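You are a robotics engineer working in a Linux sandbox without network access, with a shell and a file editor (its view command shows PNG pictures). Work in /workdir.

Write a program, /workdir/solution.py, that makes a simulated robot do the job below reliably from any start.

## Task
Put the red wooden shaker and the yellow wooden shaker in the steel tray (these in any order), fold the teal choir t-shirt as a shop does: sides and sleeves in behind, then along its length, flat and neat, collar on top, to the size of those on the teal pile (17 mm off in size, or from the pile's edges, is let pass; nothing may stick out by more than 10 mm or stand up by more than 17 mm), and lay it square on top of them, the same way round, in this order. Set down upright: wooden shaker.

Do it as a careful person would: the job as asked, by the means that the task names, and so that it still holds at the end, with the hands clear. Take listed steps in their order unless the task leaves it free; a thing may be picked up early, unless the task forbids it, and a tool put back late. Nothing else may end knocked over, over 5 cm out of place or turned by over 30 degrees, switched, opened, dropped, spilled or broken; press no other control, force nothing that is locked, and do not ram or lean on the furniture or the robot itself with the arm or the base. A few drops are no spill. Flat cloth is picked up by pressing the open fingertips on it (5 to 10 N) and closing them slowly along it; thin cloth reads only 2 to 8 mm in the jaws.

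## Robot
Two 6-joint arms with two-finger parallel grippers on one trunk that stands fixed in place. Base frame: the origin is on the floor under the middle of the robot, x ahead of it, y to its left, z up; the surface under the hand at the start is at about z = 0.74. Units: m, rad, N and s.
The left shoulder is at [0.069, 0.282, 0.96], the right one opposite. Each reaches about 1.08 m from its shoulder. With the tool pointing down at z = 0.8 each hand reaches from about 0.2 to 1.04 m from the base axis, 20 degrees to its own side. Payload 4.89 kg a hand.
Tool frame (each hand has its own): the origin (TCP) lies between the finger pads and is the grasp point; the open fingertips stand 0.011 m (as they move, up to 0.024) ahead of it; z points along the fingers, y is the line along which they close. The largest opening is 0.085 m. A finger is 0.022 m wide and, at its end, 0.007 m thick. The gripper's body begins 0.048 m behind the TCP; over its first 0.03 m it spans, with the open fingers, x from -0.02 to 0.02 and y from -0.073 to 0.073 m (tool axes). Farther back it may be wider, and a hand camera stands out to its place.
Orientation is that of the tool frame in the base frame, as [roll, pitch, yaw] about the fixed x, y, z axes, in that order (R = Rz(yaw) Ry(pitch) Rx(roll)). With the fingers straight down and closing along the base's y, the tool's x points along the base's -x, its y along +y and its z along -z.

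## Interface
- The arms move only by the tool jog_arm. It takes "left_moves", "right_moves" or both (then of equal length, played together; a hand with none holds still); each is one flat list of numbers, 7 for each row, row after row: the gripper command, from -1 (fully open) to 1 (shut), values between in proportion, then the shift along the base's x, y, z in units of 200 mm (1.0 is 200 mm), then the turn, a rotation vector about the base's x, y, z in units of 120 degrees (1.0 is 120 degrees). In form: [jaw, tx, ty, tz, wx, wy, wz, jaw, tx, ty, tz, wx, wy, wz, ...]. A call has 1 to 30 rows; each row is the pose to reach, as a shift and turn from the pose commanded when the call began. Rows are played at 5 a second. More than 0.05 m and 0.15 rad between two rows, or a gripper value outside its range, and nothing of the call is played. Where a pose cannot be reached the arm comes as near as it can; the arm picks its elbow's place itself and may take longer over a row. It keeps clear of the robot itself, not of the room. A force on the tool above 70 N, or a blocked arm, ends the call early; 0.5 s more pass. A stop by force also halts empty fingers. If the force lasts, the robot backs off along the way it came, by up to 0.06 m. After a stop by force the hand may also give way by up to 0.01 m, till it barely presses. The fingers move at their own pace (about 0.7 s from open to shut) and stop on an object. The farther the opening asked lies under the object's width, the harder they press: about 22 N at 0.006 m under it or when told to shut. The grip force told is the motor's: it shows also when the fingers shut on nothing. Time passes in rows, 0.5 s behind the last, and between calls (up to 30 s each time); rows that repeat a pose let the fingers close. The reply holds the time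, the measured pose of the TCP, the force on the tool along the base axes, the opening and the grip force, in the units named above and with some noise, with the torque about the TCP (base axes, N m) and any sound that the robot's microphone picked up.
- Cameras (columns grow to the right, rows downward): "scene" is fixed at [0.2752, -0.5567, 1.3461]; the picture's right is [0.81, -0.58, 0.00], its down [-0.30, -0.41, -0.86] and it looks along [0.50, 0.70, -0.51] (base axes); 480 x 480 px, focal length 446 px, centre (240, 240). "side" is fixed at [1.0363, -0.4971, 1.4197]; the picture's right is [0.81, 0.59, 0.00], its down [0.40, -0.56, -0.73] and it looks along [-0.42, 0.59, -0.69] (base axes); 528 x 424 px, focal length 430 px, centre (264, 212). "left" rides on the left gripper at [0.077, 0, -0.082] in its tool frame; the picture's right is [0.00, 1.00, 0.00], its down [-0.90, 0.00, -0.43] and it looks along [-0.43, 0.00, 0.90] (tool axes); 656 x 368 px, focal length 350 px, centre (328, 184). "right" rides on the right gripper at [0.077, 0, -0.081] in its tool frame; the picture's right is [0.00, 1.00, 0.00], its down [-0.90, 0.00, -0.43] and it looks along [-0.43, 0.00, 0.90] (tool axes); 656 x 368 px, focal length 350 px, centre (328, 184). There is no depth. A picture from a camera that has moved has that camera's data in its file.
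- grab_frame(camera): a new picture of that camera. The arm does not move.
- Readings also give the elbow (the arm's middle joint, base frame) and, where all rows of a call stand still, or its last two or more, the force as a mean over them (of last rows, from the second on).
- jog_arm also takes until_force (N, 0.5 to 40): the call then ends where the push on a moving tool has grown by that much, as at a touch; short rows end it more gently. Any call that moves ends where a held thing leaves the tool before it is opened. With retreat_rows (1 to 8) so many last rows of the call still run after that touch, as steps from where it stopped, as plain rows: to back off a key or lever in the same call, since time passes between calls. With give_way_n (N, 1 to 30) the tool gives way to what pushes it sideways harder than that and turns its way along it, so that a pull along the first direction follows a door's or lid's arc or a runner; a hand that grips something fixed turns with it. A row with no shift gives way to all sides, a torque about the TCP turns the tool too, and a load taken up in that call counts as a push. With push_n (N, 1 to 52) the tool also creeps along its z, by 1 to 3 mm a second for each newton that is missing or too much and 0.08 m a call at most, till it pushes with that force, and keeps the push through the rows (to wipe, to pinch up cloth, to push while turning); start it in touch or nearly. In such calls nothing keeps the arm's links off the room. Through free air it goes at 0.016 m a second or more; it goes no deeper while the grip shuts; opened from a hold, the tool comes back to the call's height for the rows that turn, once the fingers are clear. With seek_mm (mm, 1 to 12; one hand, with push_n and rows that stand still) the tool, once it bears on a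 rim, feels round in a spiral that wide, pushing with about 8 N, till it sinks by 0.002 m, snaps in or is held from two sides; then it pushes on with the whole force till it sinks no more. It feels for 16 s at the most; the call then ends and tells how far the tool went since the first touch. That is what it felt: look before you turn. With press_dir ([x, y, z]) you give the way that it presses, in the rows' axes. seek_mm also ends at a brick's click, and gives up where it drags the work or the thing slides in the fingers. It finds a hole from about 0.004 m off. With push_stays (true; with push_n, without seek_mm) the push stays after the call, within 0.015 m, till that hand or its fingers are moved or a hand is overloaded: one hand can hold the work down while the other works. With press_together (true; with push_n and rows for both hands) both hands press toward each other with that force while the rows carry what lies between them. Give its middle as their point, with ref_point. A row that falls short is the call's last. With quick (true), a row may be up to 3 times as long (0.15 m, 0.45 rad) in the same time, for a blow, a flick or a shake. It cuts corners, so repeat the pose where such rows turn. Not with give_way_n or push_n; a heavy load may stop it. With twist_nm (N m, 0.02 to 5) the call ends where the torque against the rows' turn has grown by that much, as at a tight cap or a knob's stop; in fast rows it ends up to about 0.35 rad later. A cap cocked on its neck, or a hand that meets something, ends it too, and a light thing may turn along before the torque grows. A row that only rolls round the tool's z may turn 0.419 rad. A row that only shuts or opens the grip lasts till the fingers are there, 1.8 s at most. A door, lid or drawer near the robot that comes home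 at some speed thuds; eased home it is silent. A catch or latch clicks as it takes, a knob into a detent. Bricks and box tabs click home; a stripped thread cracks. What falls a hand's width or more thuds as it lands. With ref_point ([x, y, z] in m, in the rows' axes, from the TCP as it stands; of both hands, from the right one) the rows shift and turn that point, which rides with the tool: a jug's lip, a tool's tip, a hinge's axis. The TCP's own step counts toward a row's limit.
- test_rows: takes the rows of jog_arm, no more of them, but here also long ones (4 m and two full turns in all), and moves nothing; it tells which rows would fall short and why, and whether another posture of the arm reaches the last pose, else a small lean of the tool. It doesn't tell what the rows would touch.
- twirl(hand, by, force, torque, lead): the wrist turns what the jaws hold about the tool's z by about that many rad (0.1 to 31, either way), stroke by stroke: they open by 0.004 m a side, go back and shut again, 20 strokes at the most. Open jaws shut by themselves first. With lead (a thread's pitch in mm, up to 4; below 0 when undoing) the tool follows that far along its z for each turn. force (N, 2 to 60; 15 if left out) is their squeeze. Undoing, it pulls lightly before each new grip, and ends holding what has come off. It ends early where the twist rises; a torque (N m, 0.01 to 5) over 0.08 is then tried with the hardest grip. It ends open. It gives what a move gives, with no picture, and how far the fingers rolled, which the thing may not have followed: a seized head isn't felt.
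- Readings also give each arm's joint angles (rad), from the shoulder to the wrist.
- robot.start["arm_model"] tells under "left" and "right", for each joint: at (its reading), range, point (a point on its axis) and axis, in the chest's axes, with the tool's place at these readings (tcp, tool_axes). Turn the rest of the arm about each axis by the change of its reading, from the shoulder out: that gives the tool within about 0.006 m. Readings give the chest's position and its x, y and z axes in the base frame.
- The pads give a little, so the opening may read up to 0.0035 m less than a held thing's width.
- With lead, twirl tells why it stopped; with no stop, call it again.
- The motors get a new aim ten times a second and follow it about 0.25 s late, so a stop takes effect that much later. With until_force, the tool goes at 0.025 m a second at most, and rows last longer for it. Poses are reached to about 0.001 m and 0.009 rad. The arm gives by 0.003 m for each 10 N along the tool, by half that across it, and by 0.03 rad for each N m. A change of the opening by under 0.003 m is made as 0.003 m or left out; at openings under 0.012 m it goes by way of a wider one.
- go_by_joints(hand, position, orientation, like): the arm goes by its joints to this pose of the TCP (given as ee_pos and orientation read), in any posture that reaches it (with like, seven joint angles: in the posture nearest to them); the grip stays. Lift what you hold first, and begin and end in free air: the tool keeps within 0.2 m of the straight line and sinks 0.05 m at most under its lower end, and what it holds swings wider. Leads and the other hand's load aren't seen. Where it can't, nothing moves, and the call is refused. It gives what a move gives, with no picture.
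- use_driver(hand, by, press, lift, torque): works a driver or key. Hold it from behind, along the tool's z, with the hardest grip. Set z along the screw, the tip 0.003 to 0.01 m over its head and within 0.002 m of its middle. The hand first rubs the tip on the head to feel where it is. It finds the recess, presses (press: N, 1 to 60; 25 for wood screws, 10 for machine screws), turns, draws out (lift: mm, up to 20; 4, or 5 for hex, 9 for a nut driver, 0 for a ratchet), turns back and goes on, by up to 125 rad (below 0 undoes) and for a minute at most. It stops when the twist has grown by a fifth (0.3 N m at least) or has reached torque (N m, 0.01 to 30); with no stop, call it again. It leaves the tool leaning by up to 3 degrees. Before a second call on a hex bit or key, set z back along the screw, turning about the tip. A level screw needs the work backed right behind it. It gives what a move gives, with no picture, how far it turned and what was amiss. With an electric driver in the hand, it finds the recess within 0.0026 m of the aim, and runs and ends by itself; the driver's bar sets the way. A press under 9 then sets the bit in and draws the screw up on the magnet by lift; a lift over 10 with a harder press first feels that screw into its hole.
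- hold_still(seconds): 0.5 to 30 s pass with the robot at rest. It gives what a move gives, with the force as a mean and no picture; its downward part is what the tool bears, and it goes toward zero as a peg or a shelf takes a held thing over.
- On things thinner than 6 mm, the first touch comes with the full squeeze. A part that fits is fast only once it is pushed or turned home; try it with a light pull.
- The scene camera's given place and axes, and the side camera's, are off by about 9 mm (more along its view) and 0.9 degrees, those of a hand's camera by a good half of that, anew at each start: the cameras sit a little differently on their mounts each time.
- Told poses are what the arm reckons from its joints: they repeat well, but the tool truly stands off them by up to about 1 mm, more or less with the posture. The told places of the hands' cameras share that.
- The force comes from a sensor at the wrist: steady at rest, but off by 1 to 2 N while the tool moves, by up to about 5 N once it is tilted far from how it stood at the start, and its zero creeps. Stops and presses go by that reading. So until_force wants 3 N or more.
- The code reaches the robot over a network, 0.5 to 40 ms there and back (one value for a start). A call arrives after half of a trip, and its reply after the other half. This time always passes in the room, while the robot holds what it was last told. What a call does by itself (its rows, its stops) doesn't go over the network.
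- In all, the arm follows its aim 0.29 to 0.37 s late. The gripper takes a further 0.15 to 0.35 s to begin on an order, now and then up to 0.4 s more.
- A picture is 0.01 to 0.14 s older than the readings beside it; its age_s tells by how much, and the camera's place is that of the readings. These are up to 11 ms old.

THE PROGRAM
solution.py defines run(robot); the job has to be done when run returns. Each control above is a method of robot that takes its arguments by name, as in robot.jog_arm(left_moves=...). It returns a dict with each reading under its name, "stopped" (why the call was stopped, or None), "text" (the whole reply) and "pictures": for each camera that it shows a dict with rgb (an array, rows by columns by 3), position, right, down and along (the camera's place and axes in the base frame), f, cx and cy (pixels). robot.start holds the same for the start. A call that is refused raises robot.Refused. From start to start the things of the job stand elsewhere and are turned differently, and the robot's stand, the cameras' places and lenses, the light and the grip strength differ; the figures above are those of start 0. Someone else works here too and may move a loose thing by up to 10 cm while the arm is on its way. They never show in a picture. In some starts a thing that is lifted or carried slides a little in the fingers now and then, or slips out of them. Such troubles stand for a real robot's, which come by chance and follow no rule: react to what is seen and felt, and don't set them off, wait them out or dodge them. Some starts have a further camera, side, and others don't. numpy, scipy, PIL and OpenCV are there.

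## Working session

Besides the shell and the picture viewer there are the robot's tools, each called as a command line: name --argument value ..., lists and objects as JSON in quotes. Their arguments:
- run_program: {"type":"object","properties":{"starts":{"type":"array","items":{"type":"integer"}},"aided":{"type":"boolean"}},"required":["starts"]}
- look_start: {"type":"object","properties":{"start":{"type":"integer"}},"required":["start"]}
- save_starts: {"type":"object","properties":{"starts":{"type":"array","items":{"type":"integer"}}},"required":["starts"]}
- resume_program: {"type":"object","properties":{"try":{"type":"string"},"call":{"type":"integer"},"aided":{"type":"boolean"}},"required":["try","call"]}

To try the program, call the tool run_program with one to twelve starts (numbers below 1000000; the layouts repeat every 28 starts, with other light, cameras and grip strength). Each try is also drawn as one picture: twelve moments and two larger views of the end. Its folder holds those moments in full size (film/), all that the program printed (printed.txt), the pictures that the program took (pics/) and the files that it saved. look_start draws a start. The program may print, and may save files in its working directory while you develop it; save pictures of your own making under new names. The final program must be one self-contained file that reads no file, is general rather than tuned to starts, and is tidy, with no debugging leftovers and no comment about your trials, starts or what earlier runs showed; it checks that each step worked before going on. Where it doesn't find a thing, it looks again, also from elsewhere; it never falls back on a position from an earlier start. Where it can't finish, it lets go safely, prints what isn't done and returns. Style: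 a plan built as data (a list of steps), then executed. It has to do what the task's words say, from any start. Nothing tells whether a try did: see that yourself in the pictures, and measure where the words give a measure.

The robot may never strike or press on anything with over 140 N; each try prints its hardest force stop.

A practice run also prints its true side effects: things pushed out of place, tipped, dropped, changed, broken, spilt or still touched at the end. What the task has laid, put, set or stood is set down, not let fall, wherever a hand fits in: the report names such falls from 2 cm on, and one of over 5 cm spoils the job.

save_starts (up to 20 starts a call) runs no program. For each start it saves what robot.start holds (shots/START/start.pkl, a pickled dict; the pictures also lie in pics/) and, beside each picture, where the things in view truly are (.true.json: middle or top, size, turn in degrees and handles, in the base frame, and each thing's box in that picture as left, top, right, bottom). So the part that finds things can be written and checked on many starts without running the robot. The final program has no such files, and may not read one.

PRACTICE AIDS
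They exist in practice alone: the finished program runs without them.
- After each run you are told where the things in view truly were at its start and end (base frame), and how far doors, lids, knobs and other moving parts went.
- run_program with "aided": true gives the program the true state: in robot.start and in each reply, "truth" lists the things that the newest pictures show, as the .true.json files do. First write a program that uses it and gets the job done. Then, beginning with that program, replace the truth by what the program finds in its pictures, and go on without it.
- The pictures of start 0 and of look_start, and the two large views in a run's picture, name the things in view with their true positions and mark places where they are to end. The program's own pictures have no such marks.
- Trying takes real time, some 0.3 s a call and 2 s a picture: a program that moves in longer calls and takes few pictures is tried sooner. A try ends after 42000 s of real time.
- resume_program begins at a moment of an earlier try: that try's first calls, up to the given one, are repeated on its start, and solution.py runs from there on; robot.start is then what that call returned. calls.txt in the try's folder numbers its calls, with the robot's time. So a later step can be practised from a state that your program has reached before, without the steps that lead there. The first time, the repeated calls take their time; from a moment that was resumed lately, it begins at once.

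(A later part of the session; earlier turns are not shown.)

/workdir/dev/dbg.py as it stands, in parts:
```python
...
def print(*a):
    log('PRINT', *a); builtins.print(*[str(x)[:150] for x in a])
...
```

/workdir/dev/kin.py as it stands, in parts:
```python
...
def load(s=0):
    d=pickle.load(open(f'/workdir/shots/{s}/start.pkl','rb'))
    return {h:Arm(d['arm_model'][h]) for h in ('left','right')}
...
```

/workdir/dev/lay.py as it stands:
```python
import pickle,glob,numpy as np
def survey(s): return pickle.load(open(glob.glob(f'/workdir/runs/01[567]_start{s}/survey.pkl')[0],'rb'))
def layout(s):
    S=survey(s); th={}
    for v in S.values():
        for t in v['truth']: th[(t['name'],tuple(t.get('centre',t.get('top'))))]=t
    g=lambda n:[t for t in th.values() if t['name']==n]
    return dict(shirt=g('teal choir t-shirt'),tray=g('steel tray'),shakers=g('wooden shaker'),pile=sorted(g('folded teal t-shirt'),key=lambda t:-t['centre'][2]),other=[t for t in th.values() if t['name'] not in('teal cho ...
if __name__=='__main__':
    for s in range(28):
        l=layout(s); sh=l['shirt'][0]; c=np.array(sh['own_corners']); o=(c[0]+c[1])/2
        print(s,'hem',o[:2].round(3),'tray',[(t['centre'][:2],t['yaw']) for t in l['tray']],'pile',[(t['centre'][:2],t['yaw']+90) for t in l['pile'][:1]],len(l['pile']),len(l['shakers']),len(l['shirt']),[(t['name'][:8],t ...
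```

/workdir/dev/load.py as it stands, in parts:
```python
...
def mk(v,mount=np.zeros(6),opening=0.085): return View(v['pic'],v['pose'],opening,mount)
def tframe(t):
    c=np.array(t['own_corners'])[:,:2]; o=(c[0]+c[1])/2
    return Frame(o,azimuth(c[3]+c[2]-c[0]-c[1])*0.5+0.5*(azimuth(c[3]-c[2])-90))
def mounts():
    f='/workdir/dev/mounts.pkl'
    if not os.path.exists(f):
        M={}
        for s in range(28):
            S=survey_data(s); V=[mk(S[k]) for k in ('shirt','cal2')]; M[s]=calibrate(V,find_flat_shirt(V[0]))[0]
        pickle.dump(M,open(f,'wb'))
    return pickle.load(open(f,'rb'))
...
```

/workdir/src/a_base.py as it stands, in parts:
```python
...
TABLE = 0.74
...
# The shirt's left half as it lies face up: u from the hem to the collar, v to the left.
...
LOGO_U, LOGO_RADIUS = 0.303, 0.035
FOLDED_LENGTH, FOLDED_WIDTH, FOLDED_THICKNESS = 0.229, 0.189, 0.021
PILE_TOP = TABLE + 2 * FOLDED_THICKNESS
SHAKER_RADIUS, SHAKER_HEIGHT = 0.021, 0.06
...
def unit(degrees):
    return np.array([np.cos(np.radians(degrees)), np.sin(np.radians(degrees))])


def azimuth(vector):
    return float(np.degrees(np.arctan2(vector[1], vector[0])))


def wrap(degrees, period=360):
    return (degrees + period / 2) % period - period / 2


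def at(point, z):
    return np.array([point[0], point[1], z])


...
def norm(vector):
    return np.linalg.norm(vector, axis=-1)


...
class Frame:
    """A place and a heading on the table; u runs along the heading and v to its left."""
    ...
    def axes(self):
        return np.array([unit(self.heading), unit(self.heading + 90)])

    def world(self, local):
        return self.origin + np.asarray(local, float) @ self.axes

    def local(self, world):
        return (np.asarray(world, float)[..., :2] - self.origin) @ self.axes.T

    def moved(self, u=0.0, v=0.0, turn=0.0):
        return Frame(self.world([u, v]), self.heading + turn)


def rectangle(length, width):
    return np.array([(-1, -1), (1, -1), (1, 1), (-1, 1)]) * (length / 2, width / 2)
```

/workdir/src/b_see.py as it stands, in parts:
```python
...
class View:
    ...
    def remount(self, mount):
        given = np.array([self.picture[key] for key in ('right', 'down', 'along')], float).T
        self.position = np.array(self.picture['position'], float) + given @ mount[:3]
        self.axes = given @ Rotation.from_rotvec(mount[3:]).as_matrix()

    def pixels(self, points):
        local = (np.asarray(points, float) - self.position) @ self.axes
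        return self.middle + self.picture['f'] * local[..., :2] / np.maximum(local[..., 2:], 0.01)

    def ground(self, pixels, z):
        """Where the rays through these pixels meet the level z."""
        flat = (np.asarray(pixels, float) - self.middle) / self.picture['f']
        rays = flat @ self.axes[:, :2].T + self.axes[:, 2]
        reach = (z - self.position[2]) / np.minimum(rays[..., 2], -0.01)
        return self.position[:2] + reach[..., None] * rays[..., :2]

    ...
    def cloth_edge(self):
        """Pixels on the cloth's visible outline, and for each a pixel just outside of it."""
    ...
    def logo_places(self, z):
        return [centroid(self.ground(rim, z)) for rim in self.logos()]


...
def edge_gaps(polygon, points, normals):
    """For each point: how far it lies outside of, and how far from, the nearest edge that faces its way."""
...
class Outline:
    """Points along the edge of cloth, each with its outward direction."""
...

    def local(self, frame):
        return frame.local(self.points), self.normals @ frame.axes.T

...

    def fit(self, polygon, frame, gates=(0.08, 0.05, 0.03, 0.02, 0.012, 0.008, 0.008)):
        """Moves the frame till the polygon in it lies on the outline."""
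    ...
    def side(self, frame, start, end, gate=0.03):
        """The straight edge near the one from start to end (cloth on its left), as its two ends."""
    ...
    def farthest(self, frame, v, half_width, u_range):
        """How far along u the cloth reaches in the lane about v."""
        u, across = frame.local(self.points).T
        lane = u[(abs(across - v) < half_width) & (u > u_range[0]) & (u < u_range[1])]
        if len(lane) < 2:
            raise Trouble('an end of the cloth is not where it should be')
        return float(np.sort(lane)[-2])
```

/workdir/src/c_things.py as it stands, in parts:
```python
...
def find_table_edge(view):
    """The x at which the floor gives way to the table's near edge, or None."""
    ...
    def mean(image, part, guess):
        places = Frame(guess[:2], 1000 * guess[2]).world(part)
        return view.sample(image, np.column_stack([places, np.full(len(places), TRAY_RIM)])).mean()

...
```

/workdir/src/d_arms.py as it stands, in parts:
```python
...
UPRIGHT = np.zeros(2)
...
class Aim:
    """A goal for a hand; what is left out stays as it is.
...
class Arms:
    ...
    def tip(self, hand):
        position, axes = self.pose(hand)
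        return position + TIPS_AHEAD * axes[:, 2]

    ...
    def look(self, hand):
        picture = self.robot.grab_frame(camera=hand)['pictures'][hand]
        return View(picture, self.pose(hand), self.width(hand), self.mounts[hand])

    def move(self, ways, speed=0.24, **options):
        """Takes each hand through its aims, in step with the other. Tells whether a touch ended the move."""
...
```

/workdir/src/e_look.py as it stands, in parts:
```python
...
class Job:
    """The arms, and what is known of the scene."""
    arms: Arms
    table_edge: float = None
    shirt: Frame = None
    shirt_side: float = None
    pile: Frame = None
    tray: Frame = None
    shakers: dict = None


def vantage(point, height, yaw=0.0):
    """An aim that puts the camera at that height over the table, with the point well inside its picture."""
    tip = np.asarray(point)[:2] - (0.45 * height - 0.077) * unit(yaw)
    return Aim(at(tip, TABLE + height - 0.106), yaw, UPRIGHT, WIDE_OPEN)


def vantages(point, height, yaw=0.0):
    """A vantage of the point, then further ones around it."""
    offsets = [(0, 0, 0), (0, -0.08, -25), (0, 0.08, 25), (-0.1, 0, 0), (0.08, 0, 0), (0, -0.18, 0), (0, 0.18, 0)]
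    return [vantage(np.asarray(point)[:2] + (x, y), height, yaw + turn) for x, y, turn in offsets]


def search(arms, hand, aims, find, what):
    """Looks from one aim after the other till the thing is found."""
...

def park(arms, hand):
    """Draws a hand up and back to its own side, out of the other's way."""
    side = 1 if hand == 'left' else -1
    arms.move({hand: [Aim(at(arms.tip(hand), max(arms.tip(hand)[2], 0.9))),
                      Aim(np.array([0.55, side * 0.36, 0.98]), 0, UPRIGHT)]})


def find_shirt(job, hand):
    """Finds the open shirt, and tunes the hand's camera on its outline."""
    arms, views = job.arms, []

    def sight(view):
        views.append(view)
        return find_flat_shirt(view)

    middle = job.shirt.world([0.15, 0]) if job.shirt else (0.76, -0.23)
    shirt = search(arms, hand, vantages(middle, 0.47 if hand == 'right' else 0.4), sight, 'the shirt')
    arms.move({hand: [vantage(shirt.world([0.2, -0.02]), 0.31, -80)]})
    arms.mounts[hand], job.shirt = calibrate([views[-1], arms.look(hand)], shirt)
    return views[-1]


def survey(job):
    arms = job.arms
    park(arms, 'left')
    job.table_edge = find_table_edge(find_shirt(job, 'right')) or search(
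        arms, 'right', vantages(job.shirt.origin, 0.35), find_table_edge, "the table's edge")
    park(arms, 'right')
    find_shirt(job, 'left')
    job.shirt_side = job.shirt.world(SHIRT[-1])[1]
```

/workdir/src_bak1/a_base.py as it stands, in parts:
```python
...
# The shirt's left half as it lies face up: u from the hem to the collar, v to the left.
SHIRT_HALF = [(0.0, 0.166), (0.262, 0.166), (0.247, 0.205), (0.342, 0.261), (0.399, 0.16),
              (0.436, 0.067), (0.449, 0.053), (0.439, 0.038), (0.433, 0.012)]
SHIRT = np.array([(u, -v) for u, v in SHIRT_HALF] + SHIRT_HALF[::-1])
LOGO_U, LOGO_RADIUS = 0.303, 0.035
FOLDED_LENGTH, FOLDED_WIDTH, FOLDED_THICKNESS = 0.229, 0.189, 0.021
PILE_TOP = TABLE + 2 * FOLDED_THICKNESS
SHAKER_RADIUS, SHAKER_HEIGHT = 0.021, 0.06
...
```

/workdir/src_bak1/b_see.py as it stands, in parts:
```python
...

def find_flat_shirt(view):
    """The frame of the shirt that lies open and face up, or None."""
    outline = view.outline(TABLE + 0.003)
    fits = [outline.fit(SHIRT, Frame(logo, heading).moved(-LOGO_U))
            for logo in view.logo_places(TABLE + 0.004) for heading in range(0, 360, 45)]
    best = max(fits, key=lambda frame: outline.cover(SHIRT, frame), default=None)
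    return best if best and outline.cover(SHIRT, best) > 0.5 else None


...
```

View /workdir/dev/m.png

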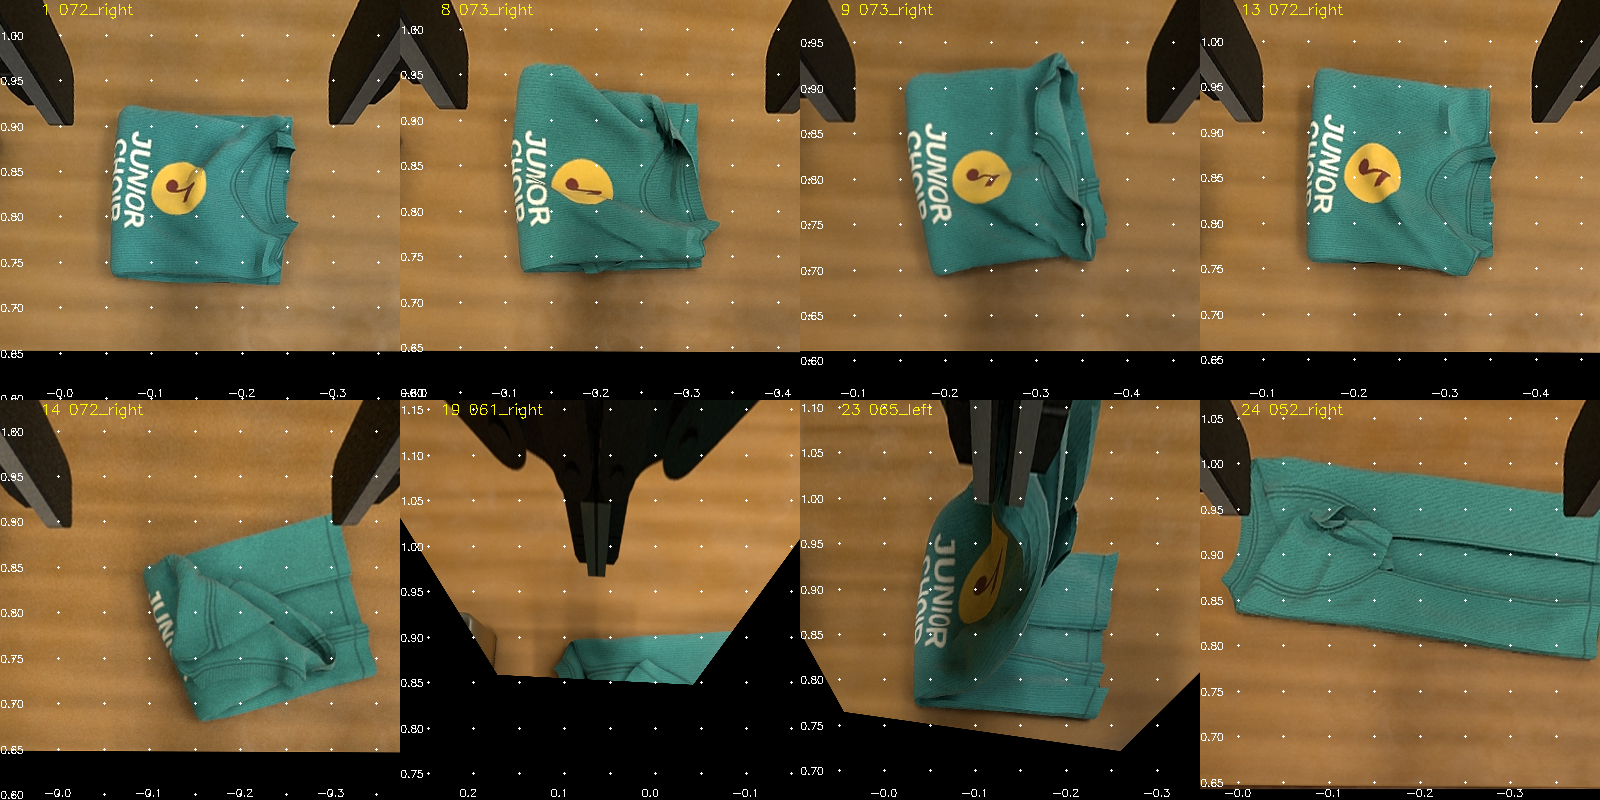

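```bash
cd /workdir
cp -r src src_bak1
python3 - <<'E'
import re
a=open('src/a_base.py').read()
a=a.replace('''SHIRT_HALF = [(0.0, 0.166), (0.262, 0.166), (0.247, 0.205), (0.342, 0.261), (0.399, 0.16),
              (0.436, 0.067), (0.449, 0.053), (0.439, 0.038), (0.433, 0.012)]
SHIRT = np.array([(u, -v) for u, v in SHIRT_HALF] + SHIRT_HALF[::-1])
LOGO_U, LOGO_RADIUS = 0.303, 0.035
FOLDED_LENGTH, FOLDED_WIDTH, FOLDED_THICKNESS = 0.229, 0.189, 0.021
''','''COLLAR = [(0.436, 0.067), (0.449, 0.053), (0.439, 0.038), (0.433, 0.012)]
OPEN_HALF = [(0.0, 0.166), (0.262, 0.166), (0.247, 0.205), (0.342, 0.261), (0.399, 0.16)] + COLLAR
LOGO_U, LOGO_RADIUS = 0.303, 0.035
FOLDED_LENGTH, FOLDED_WIDTH, FOLDED_THICKNESS = 0.229, 0.189, 0.021
''')
open('src/a_base.py','w').write(a)
b=open('src/b_see.py').read()
i=b.index('\n\ndef find_flat_shirt')
b=b[:i]
b=b.replace('''    def local(self, frame):
        return frame.local(self.points), self.normals @ frame.axes.T
''','''    def local(self, frame):
        return frame.local(self.points), self.normals @ frame.axes.T

    def around(self, point, radius):
        near = norm(self.points - point) < radius
        return Outline(self.points[near], self.normals[near])
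''')
open('src/b_see.py','w').write(b)
E
cat > src/c_wear.py <<'E'


# ---------------------------------------------------------------- the shirt and its pile

OPEN, HALF_FOLDED, STRIP, PACKET = range(4)
HALF_WIDTH = FOLDED_WIDTH / 2
FOLDED_HALF = [(0.0, HALF_WIDTH), (0.425, HALF_WIDTH)] + COLLAR
PACKET_HALF = [(0.0, HALF_WIDTH), (0.205, HALF_WIDTH), (0.217, 0.06)]
SHAPES = [np.array([(u, -v) for u, v in right] + left[::-1]) for right, left in
          ((OPEN_HALF, OPEN_HALF), (OPEN_HALF, FOLDED_HALF), (FOLDED_HALF, FOLDED_HALF), (PACKET_HALF, PACKET_HALF))]
EDGE_HEIGHTS = [(0.003, 0.003), (0.003, 0.004), (0.004, 0.006), (0.005, 0.012)]
PACKET_LOGO_U = 0.081


@dataclass
class Shirt:
    """A shirt at a stage of its folding. Its frame heads for the collar from the middle of the opposite edge."""
    stage: int
    frame: Frame
    outline: Outline = None

    @property
    def middle(self):
        return self.frame.world(SHAPES[self.stage].min(axis=0) / 2 + SHAPES[self.stage].max(axis=0) / 2)

    @property
    def cover(self):
        return self.outline.cover(SHAPES[self.stage], self.frame)

    def spot(self, u, v):
        """Where a point of the shirt lies, going by the edges next to it."""
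        nearby = self.outline.around(self.frame.world([u, v]), 0.07)
        return nearby.fit(SHAPES[self.stage], self.frame, gates=(0.02, 0.012, 0.008)).world([u, v])

    def sides(self):
        """The v of its right and its left fold, each at both ends."""
        end = SHAPES[self.stage][1, 0] - 0.03
        right = self.outline.side(self.frame, (0.02, -HALF_WIDTH), (end, -HALF_WIDTH))
        left = self.outline.side(self.frame, (end, HALF_WIDTH), (0.02, HALF_WIDTH))
        return right, left[::-1]

    def size(self):
        right, left = self.sides()
        length = self.outline.farthest(self.frame, 0, HALF_WIDTH, SHAPES[self.stage][:, 0].max() + np.array([-0.05, 0.04]))
        return length, float(np.mean(left[:, 1] - right[:, 1]))

    def squared(self):
        """The same shirt, with its frame set midway between its sides and on its back edge."""
        start, end = sum(self.sides()) / 2
        frame = self.frame.moved(*start, azimuth(end - start))
        back = self.outline.side(frame, (-0.02, 0.08), (-0.02, -0.08), gate=0.04)
        return Shirt(self.stage, frame.moved(back[:, 0].mean()), self.outline)


def printed_frames(view, z):
    """For each logo with lettering next to it, a frame on the logo that heads for the collar."""
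    letters = view.ground(np.argwhere(view.lettering)[:, ::-1], z)
    for logo in view.logo_places(z):
        near = letters[abs(norm(letters - logo) - 0.066) < 0.024]
        if len(near) > 30:
            yield Frame(logo, azimuth(logo - near.mean(axis=0)))


def find_shirt(view, stages, near):
    """The shirt that lies about there on the table, at the stage that fits best, or None."""
    fits = []
    for stage in stages:
        outline, shape = view.outline(*(TABLE + np.array(EDGE_HEIGHTS[stage]))), SHAPES[stage]
        if stage in (OPEN, PACKET):
            guesses = [frame.moved(-PACKET_LOGO_U if stage == PACKET else -LOGO_U)
                       for frame in printed_frames(view, TABLE + (0.024 if stage == PACKET else 0.004))]
        else:
            guesses = [Frame(near, heading).moved(*-Shirt(stage, Frame(np.zeros(2), 0)).middle) for heading in range(-180, 0, 30)]
        fits += [Shirt(stage, outline.fit(shape, guess), outline) for guess in guesses]
    best = max((fit for fit in fits if norm(fit.middle - near) < 0.2), key=lambda fit: fit.cover, default=None)
    if best is None or best.cover < 0.5:
        return None
    return best.squared() if best.stage >= STRIP else best


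def find_pile(view, near, top=PILE_TOP):
    """The folded shirt on top of the pile that stands about there, or None."""
    outline = view.outline(TABLE + 0.011, top - 0.016)
    fits = [Shirt(PACKET, outline.fit(SHAPES[PACKET], frame.moved(-PACKET_LOGO_U)), outline)
            for frame in printed_frames(view, top) if norm(frame.origin - near) < 0.2]
    best = max(fits, key=lambda fit: fit.cover, default=None)
    return best.squared() if best and best.cover > 0.5 else None


def calibrate(views, shirt):
    """The camera's mount error and the shirt's frame that make all views of the open shirt agree."""
    edges = [view.cloth_edge()[0] for view in views]
    normals = np.vstack([view.outline(TABLE + 0.003).normals for view in views]) @ shirt.axes.T
    spread = np.array([0.005] * 3 + [0.01] * 3 + [0.05, 0.05, 10])

    def seen(guess):
        for view in views:
            view.remount(guess[:6])
        points = np.vstack([view.ground(edge, TABLE + 0.003) for view, edge in zip(views, edges)])
        return shirt.moved(*guess[6:]).local(points)

    guess = np.zeros(9)
    for gate in (0.03, 0.03, 0.02, 0.012, 0.008, 0.006, 0.006):
        points = seen(guess)
        gap, distance, outward = edge_gaps(SHAPES[OPEN], points, normals)
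        weight = np.clip(1 - (distance / gate) ** 2, 0, 1) / 0.004
        slopes = np.column_stack([np.sum((seen(guess + 0.01 * step) - points) * outward, axis=1) / 0.01
                                  for step in np.diag(spread)]) * weight[:, None]
        guess -= spread * np.linalg.solve(slopes.T @ slopes + np.eye(9), slopes.T @ (gap * weight) + guess / spread)
    seen(guess)
    return guess[:6], shirt.moved(*guess[6:])
E
cat > dev/t11.py <<'E'
exec(open('/workdir/dev/load.py').read())
M=mounts(); np.set_printoptions(precision=3,suppress=True); E=[]
for s in range(28):
    S=survey_data(s); L=layout(s); t=L['pile'][0]; t2=L['pile'][1]
    v=mk(S['pile'],M[s]); sh=tframe(L['shirt'][0])
    f=find_shirt(mk(S['shirt'],M[s]),range(4),np.array([0.87,-0.23]))
    p=find_pile(v,sh.world([0.2,-0.43]))
    T=Frame(np.array(t['centre'][:2]),t['yaw']+90)
    if p is None: print(s,'none'); continue
    pf=[x for x in printed_frames(v,PILE_TOP) if norm(x.origin-T.origin)<0.1][0]
    e=np.r_[T.local(p.frame.origin)*1000,p.frame.heading-T.heading,np.array(p.size())*1000,T.local(pf.origin)*1000,pf.heading-T.heading, T.local(t2['centre'])*1000,t2['yaw']-t['yaw']]
    E.append(e); print(s,e.round(1),round(p.cover,2),'|',f.stage,round(f.cover,2),(sh.local(f.frame.origin)*1000).round(1))
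print(np.mean(E,0),np.std(E,0))
E
time python3 dev/t11.py
```

```text
Traceback (most recent call last):
  File "/workdir/dev/t11.py", line 6, in <module>
    f=find_shirt(mk(S['shirt'],M[s]),range(4),np.array([0.87,-0.23]))
TypeError: find_shirt() takes 2 positional arguments but 3 were given

real	0m0.528s
user	0m0.556s
sys	0m0.076s
```

```bash
cd /workdir; python3 - <<'E'
e=open('src/e_look.py').read()
e=e.replace('''    shirt: Frame = None
    shirt_side: float = None
    pile: Frame = None
''','''    shirt: Shirt = None
    shirt_side: float = None
    pile: Shirt = None
''')
i=e.index('def park')
e=e[:i]+'''def park(arms, hand):
    """Draws a hand up and back to its own side, out of the other's way."""
    place = np.array([0.55, 0.36, 0.98] if hand == 'left' else [0.58, -0.64, 0.98])
    if norm(arms.tip(hand) - place) > 0.02:
        arms.move({hand: [Aim(at(arms.tip(hand), max(arms.tip(hand)[2], 0.88))), Aim(place, 0, UPRIGHT)]})


def tune_camera(job, hand):
    """Finds the open shirt, and tunes the hand's camera on its outline."""
    arms, views = job.arms, []

    def sight(view):
        views.append(view)
        return find_shirt(view, [OPEN], middle, 0.4)

    middle = job.shirt.frame.world([0.15, 0]) if job.shirt else np.array([0.76, -0.23])
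    shirt = search(arms, hand, vantages(middle, 0.47 if hand == 'right' else 0.4), sight, 'the shirt')
    arms.move({hand: [vantage(shirt.frame.world([0.2, -0.02]), 0.31, -80)]})
    arms.mounts[hand], frame = calibrate([views[-1], arms.look(hand)], shirt.frame)
    job.shirt = Shirt(OPEN, frame)
    return views[-1]


def look_at_shirt(job):
    stage, middle = job.shirt.stage, job.shirt.middle
    yaw = wrap(job.shirt.frame.heading + 90, 180) if stage in (HALF_FOLDED, STRIP) else 0
    park(job.arms, 'left')
    job.shirt = search(job.arms, 'right', vantages(middle - 0.05 * unit(yaw), (0.47, 0.45, 0.4, 0.32)[stage], yaw),
                       lambda view: find_shirt(view, range(max(stage - 1, 0), stage + 1), middle), 'the shirt')


def look_at_pile(job):
    middle = job.pile.middle if job.pile else job.shirt.frame.world([0.22, -0.43])
    job.pile = search(job.arms, 'right', vantages(middle - (0.04, 0), 0.38), lambda view: find_pile(view, middle), 'the pile')


def survey(job):
    arms = job.arms
    park(arms, 'left')
    job.table_edge = find_table_edge(tune_camera(job, 'right')) or search(
        arms, 'right', vantages(job.shirt.frame.origin, 0.35), find_table_edge, "the table's edge")
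    look_at_pile(job)
    park(arms, 'right')
    tune_camera(job, 'left')
    job.shirt_side = job.shirt.frame.world(SHAPES[OPEN][-1])[1]
'''
open('src/e_look.py','w').write(e)
c=open('src/c_wear.py').read()
c=c.replace('def find_shirt(view, stages, near):','def find_shirt(view, stages, near, within=0.2):').replace('norm(fit.middle - near) < 0.2)','norm(fit.middle - near) < within)')
open('src/c_wear.py','w').write(c)
E
sed -i 's/find_shirt(mk(S\[.shirt.\],M\[s\]),range(4),np.array(\[0.87,-0.23\]))/find_shirt(mk(S["shirt"],M[s]),[0],np.array([0.76,-0.23]),0.4)/' dev/t11.py
time python3 dev/t11.py
```

```text
0 [-116.6    2.2    0.5  228.   180.3  -34.3    2.7    2.2   -1.8    2.6
   -3. ] 0.9 | 0 0.85 [ 0.4 -0.2]Traceback (most recent call last):
  File "/workdir/dev/t11.py", line 7, in <module>
    p=find_pile(v,sh.world([0.2,-0.43]))
  File "src", line 461, in find_pile
  File "src", line 425, in squared
  File "src", line 259, in side
Trouble: an edge of the cloth is not where it should be

real	0m0.727s
user	0m0.725s
sys	0m0.111s
```

```bash
cd /workdir; cat > dev/t12.py <<'E'
exec(open('/workdir/dev/load.py').read())
M=mounts(); ims=[]
for s in map(int,sys.argv[1].split(',')):
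    S=survey_data(s); L=layout(s); t=L['pile'][0]
    v=mk(S['pile'],M[s]); T=Frame(np.array(t['centre'][:2]),t['yaw']+90)
    im=cv2.convertScaleAbs(v.picture['rgb'][...,::-1].copy(),alpha=1.4)
    e,_=v.cloth_edge()
    for p in e.astype(int): im[p[1],p[0]]=(0,0,255)
    for z,c in ((0.782,(255,255,255)),(0.74,(255,0,255))):
        P=v.pixels([at(q,z) for q in T.world(rectangle(0.229,0.189))]); cv2.polylines(im,[np.round(P*16).astype(np.int32)],True,c,1,cv2.LINE_AA,4)
    c=v.pixels(at(T.origin,0.76)).astype(int)
    im=cv2.copyMakeBorder(im,200,200,200,200,0)[c[1]+60:c[1]+340,c[0]+60:c[0]+340]
    ims.append(cv2.resize(im,None,fx=1.9,fy=1.9)); print(s,v.position.round(2))
cv2.imwrite('/workdir/dev/m.png',np.vstack([np.hstack(ims[i:i+3]) for i in range(0,len(ims),3)]))
E
python3 dev/t12.py 0,1,2,3,10,24
```

```text
0 [ 0.7  -0.65  1.09]
1 [ 0.69 -0.62  1.11]
2 [ 0.69 -0.57  1.09]
3 [ 0.69 -0.69  1.1 ]
10 [ 0.69 -0.68  1.1 ]
24 [ 0.69 -0.6   1.11]
```

View /workdir/dev/m.png

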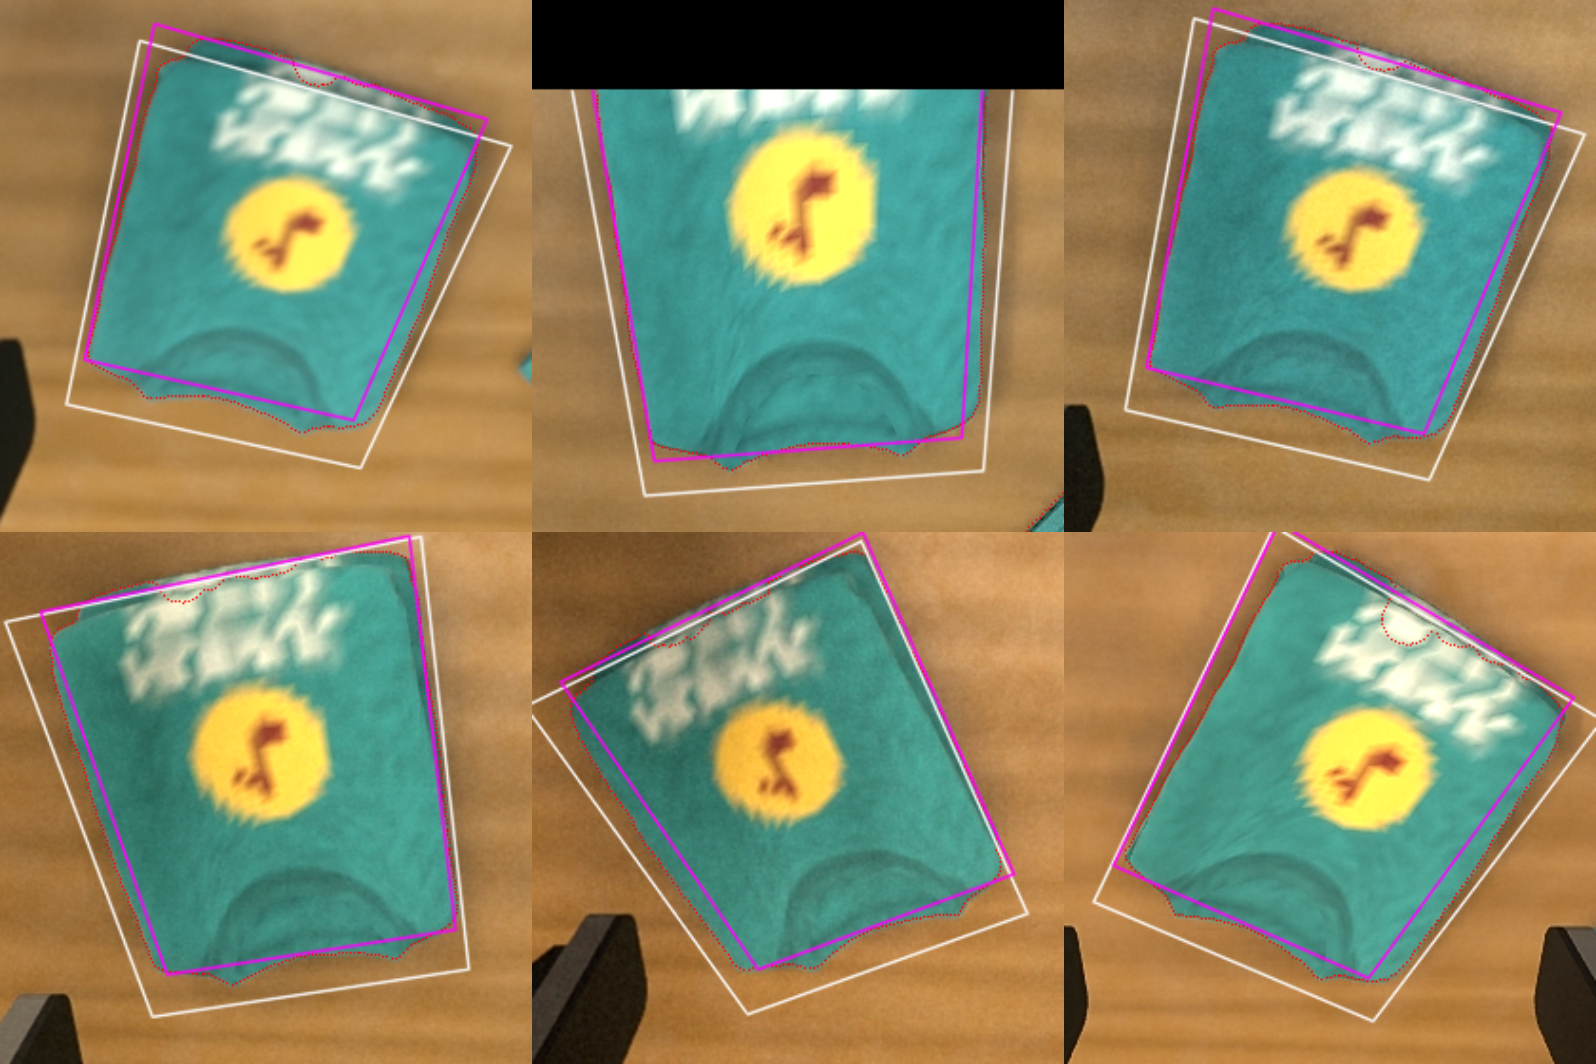

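```bash
cd /workdir; sed -i 's/    p=find_pile(v,sh.world(\[0.2,-0.43\]))/    try: p=find_pile(v,sh.world([0.2,-0.43]))\n    except Trouble: p=None/; s/suppress=True)/suppress=True,linewidth=200)/' dev/t11.py; time python3 dev/t11.py
```

```text
0 [-116.6    2.2    0.5  228.   180.3  -34.3    2.7    2.2   -1.8    2.6   -3. ] 0.9 | 0 0.85 [ 0.4 -0.2]
1 none
2 [-117.1    1.5    0.8  228.4  180.5  -34.     3.4    3.1   -3.     3.3   -3. ] 0.91 | 0 0.88 [-0.6  0. ]
3 [-113.1    1.9   -0.1  224.9  183.4  -31.8    5.2    1.5    0.7    9.    -3. ] 0.95 | 0 0.84 [0.8 0.4]
4 [-117.9   -0.     0.1  226.9  180.8  -36.4    2.    -0.    -2.    -0.1   -2. ] 0.91 | 0 0.88 [-0.8  2.2]
5 [-115.2    3.4    0.7  227.2  180.4  -32.9    5.2    0.3   -5.4    7.5   -2. ] 0.9 | 0 0.86 [2.1 3. ]
6 [-115.5    0.6    0.5  227.7  186.2  -33.6    6.2    3.3    0.4    9.2   -2. ] 0.91 | 0 0.88 [-0.4 -0.7]
7 [-116.4   -0.2    1.4  226.7  180.4  -34.9    3.2    0.8   -3.8    5.    -2. ] 0.91 | 0 0.84 [ 0.6 -0.8]
8 [-116.4    0.8    0.6  226.4  179.7  -33.7    1.7    0.7   -6.     7.    -2. ] 0.9 | 0 0.88 [0.7 1.1]
9 [-115.4   -0.2    1.   226.4  180.4  -32.5    2.7    0.6   -1.    -0.1   -2. ] 0.9 | 0 0.85 [-0.  -0.3]
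10 [-109.3    1.7   -0.3  220.2  185.8  -32.4    6.6    1.5   -2.3    2.2   -2. ] 0.95 | 0 0.84 [-0.1  0.6]
11 [-115.     0.5    0.2  225.3  183.1  -32.9    4.4    1.8    0.7    7.    -2. ] 0.94 | 0 0.88 [-0.1  0.8]
12 [-116.3    3.2   -0.   228.7  180.1  -34.9    3.9    1.7   -2.4    1.5   -3. ] 0.89 | 0 0.84 [0.1 2.5]
13 [-114.7    1.8   -0.1  226.7  180.9  -31.8    3.8   -0.3   -0.9    3.    -3. ] 0.94 | 0 0.83 [ 0.5 -0.2]
14 [-116.9    0.3    1.8  227.9  179.9  -35.3    2.2    2.6   -2.    -0.4   -2. ] 0.9 | 0 0.82 [ 0.5 -1.4]
15 [-126.     1.2    0.5  237.5  180.4  -30.9    4.4    9.7   -1.4    4.8   -2. ] 0.46 | 0 0.83 [0.4 1.3]
16 [-111.     1.     0.9  222.7  180.3  -30.9    2.4   -1.2   -3.8    5.    -3. ] 0.83 | 0 0.81 [1.1 0.5]
17 [-115.1    1.5   -0.2  226.8  181.1  -32.4    3.4    2.     1.3    4.9   -2. ] 0.94 | 0 0.83 [-0.1 -0.1]
18 [-114.8    0.8    0.7  226.1  180.4  -33.4    3.4   -0.8   -0.9   -1.1   -2. ] 0.91 | 0 0.84 [ 0.1 -1.4]
19 [-114.7    1.     0.2  223.5  181.9  -34.     4.3    1.1   -1.7    3.9   -3. ] 0.95 | 0 0.78 [ 0. -1.]
20 [-116.1    1.7   -0.6  226.4  181.5  -32.     3.8    1.8    0.7    7.    -3. ] 0.94 | 0 0.77 [0.1 0.1]
21 [-117.6   -0.3    0.6  227.8  180.1  -35.4    1.4    2.2   -2.2    0.5   -2. ] 0.9 | 0 0.81 [-0.5  0.4]
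22 [-115.9    1.5    0.3  226.3  180.7  -32.8    3.7   -0.5   -3.8    5.    -3. ] 0.82 | 0 0.85 [0.2 1. ]
23 [-114.     2.2    0.6  226.4  180.4  -33.     4.7    0.6   -0.9    4.    -2. ] 0.89 | 0 0.82 [1.2 1.1]
24 [-113.4    4.8    0.1  225.7  180.2  -32.2    3.    -1.1   -5.6    6.    -3. ] 0.89 | 0 0.78 [2.  1.9]
25 [-117.3    6.1    0.1  228.9  180.1  -31.1    6.5   -1.1   -2.2    0.6   -3. ] 0.76 | 0 0.81 [0.6 3.3]
26 [-112.8    0.8   -0.1  223.2  184.5  -32.9    4.9    1.7   -0.     6.3   -3. ] 0.95 | 0 0.75 [ 0.6 -1.3]
27 [-111.3    3.5   -1.   222.2  185.4  -33.2    6.7    1.4   -4.     0.9   -3. ] 0.99 | 0 0.83 [-0.   1.9]
[-115.4      1.607    0.341  226.479  181.443  -33.171    3.93     1.312   -1.974    3.874   -2.481] [2.914 1.5   0.571 2.985 1.903 1.382 1.465 2.064 1.96  2.923 0.5  ]
real	0m2.272s
user	0m2.324s
sys	0m0.142s
```

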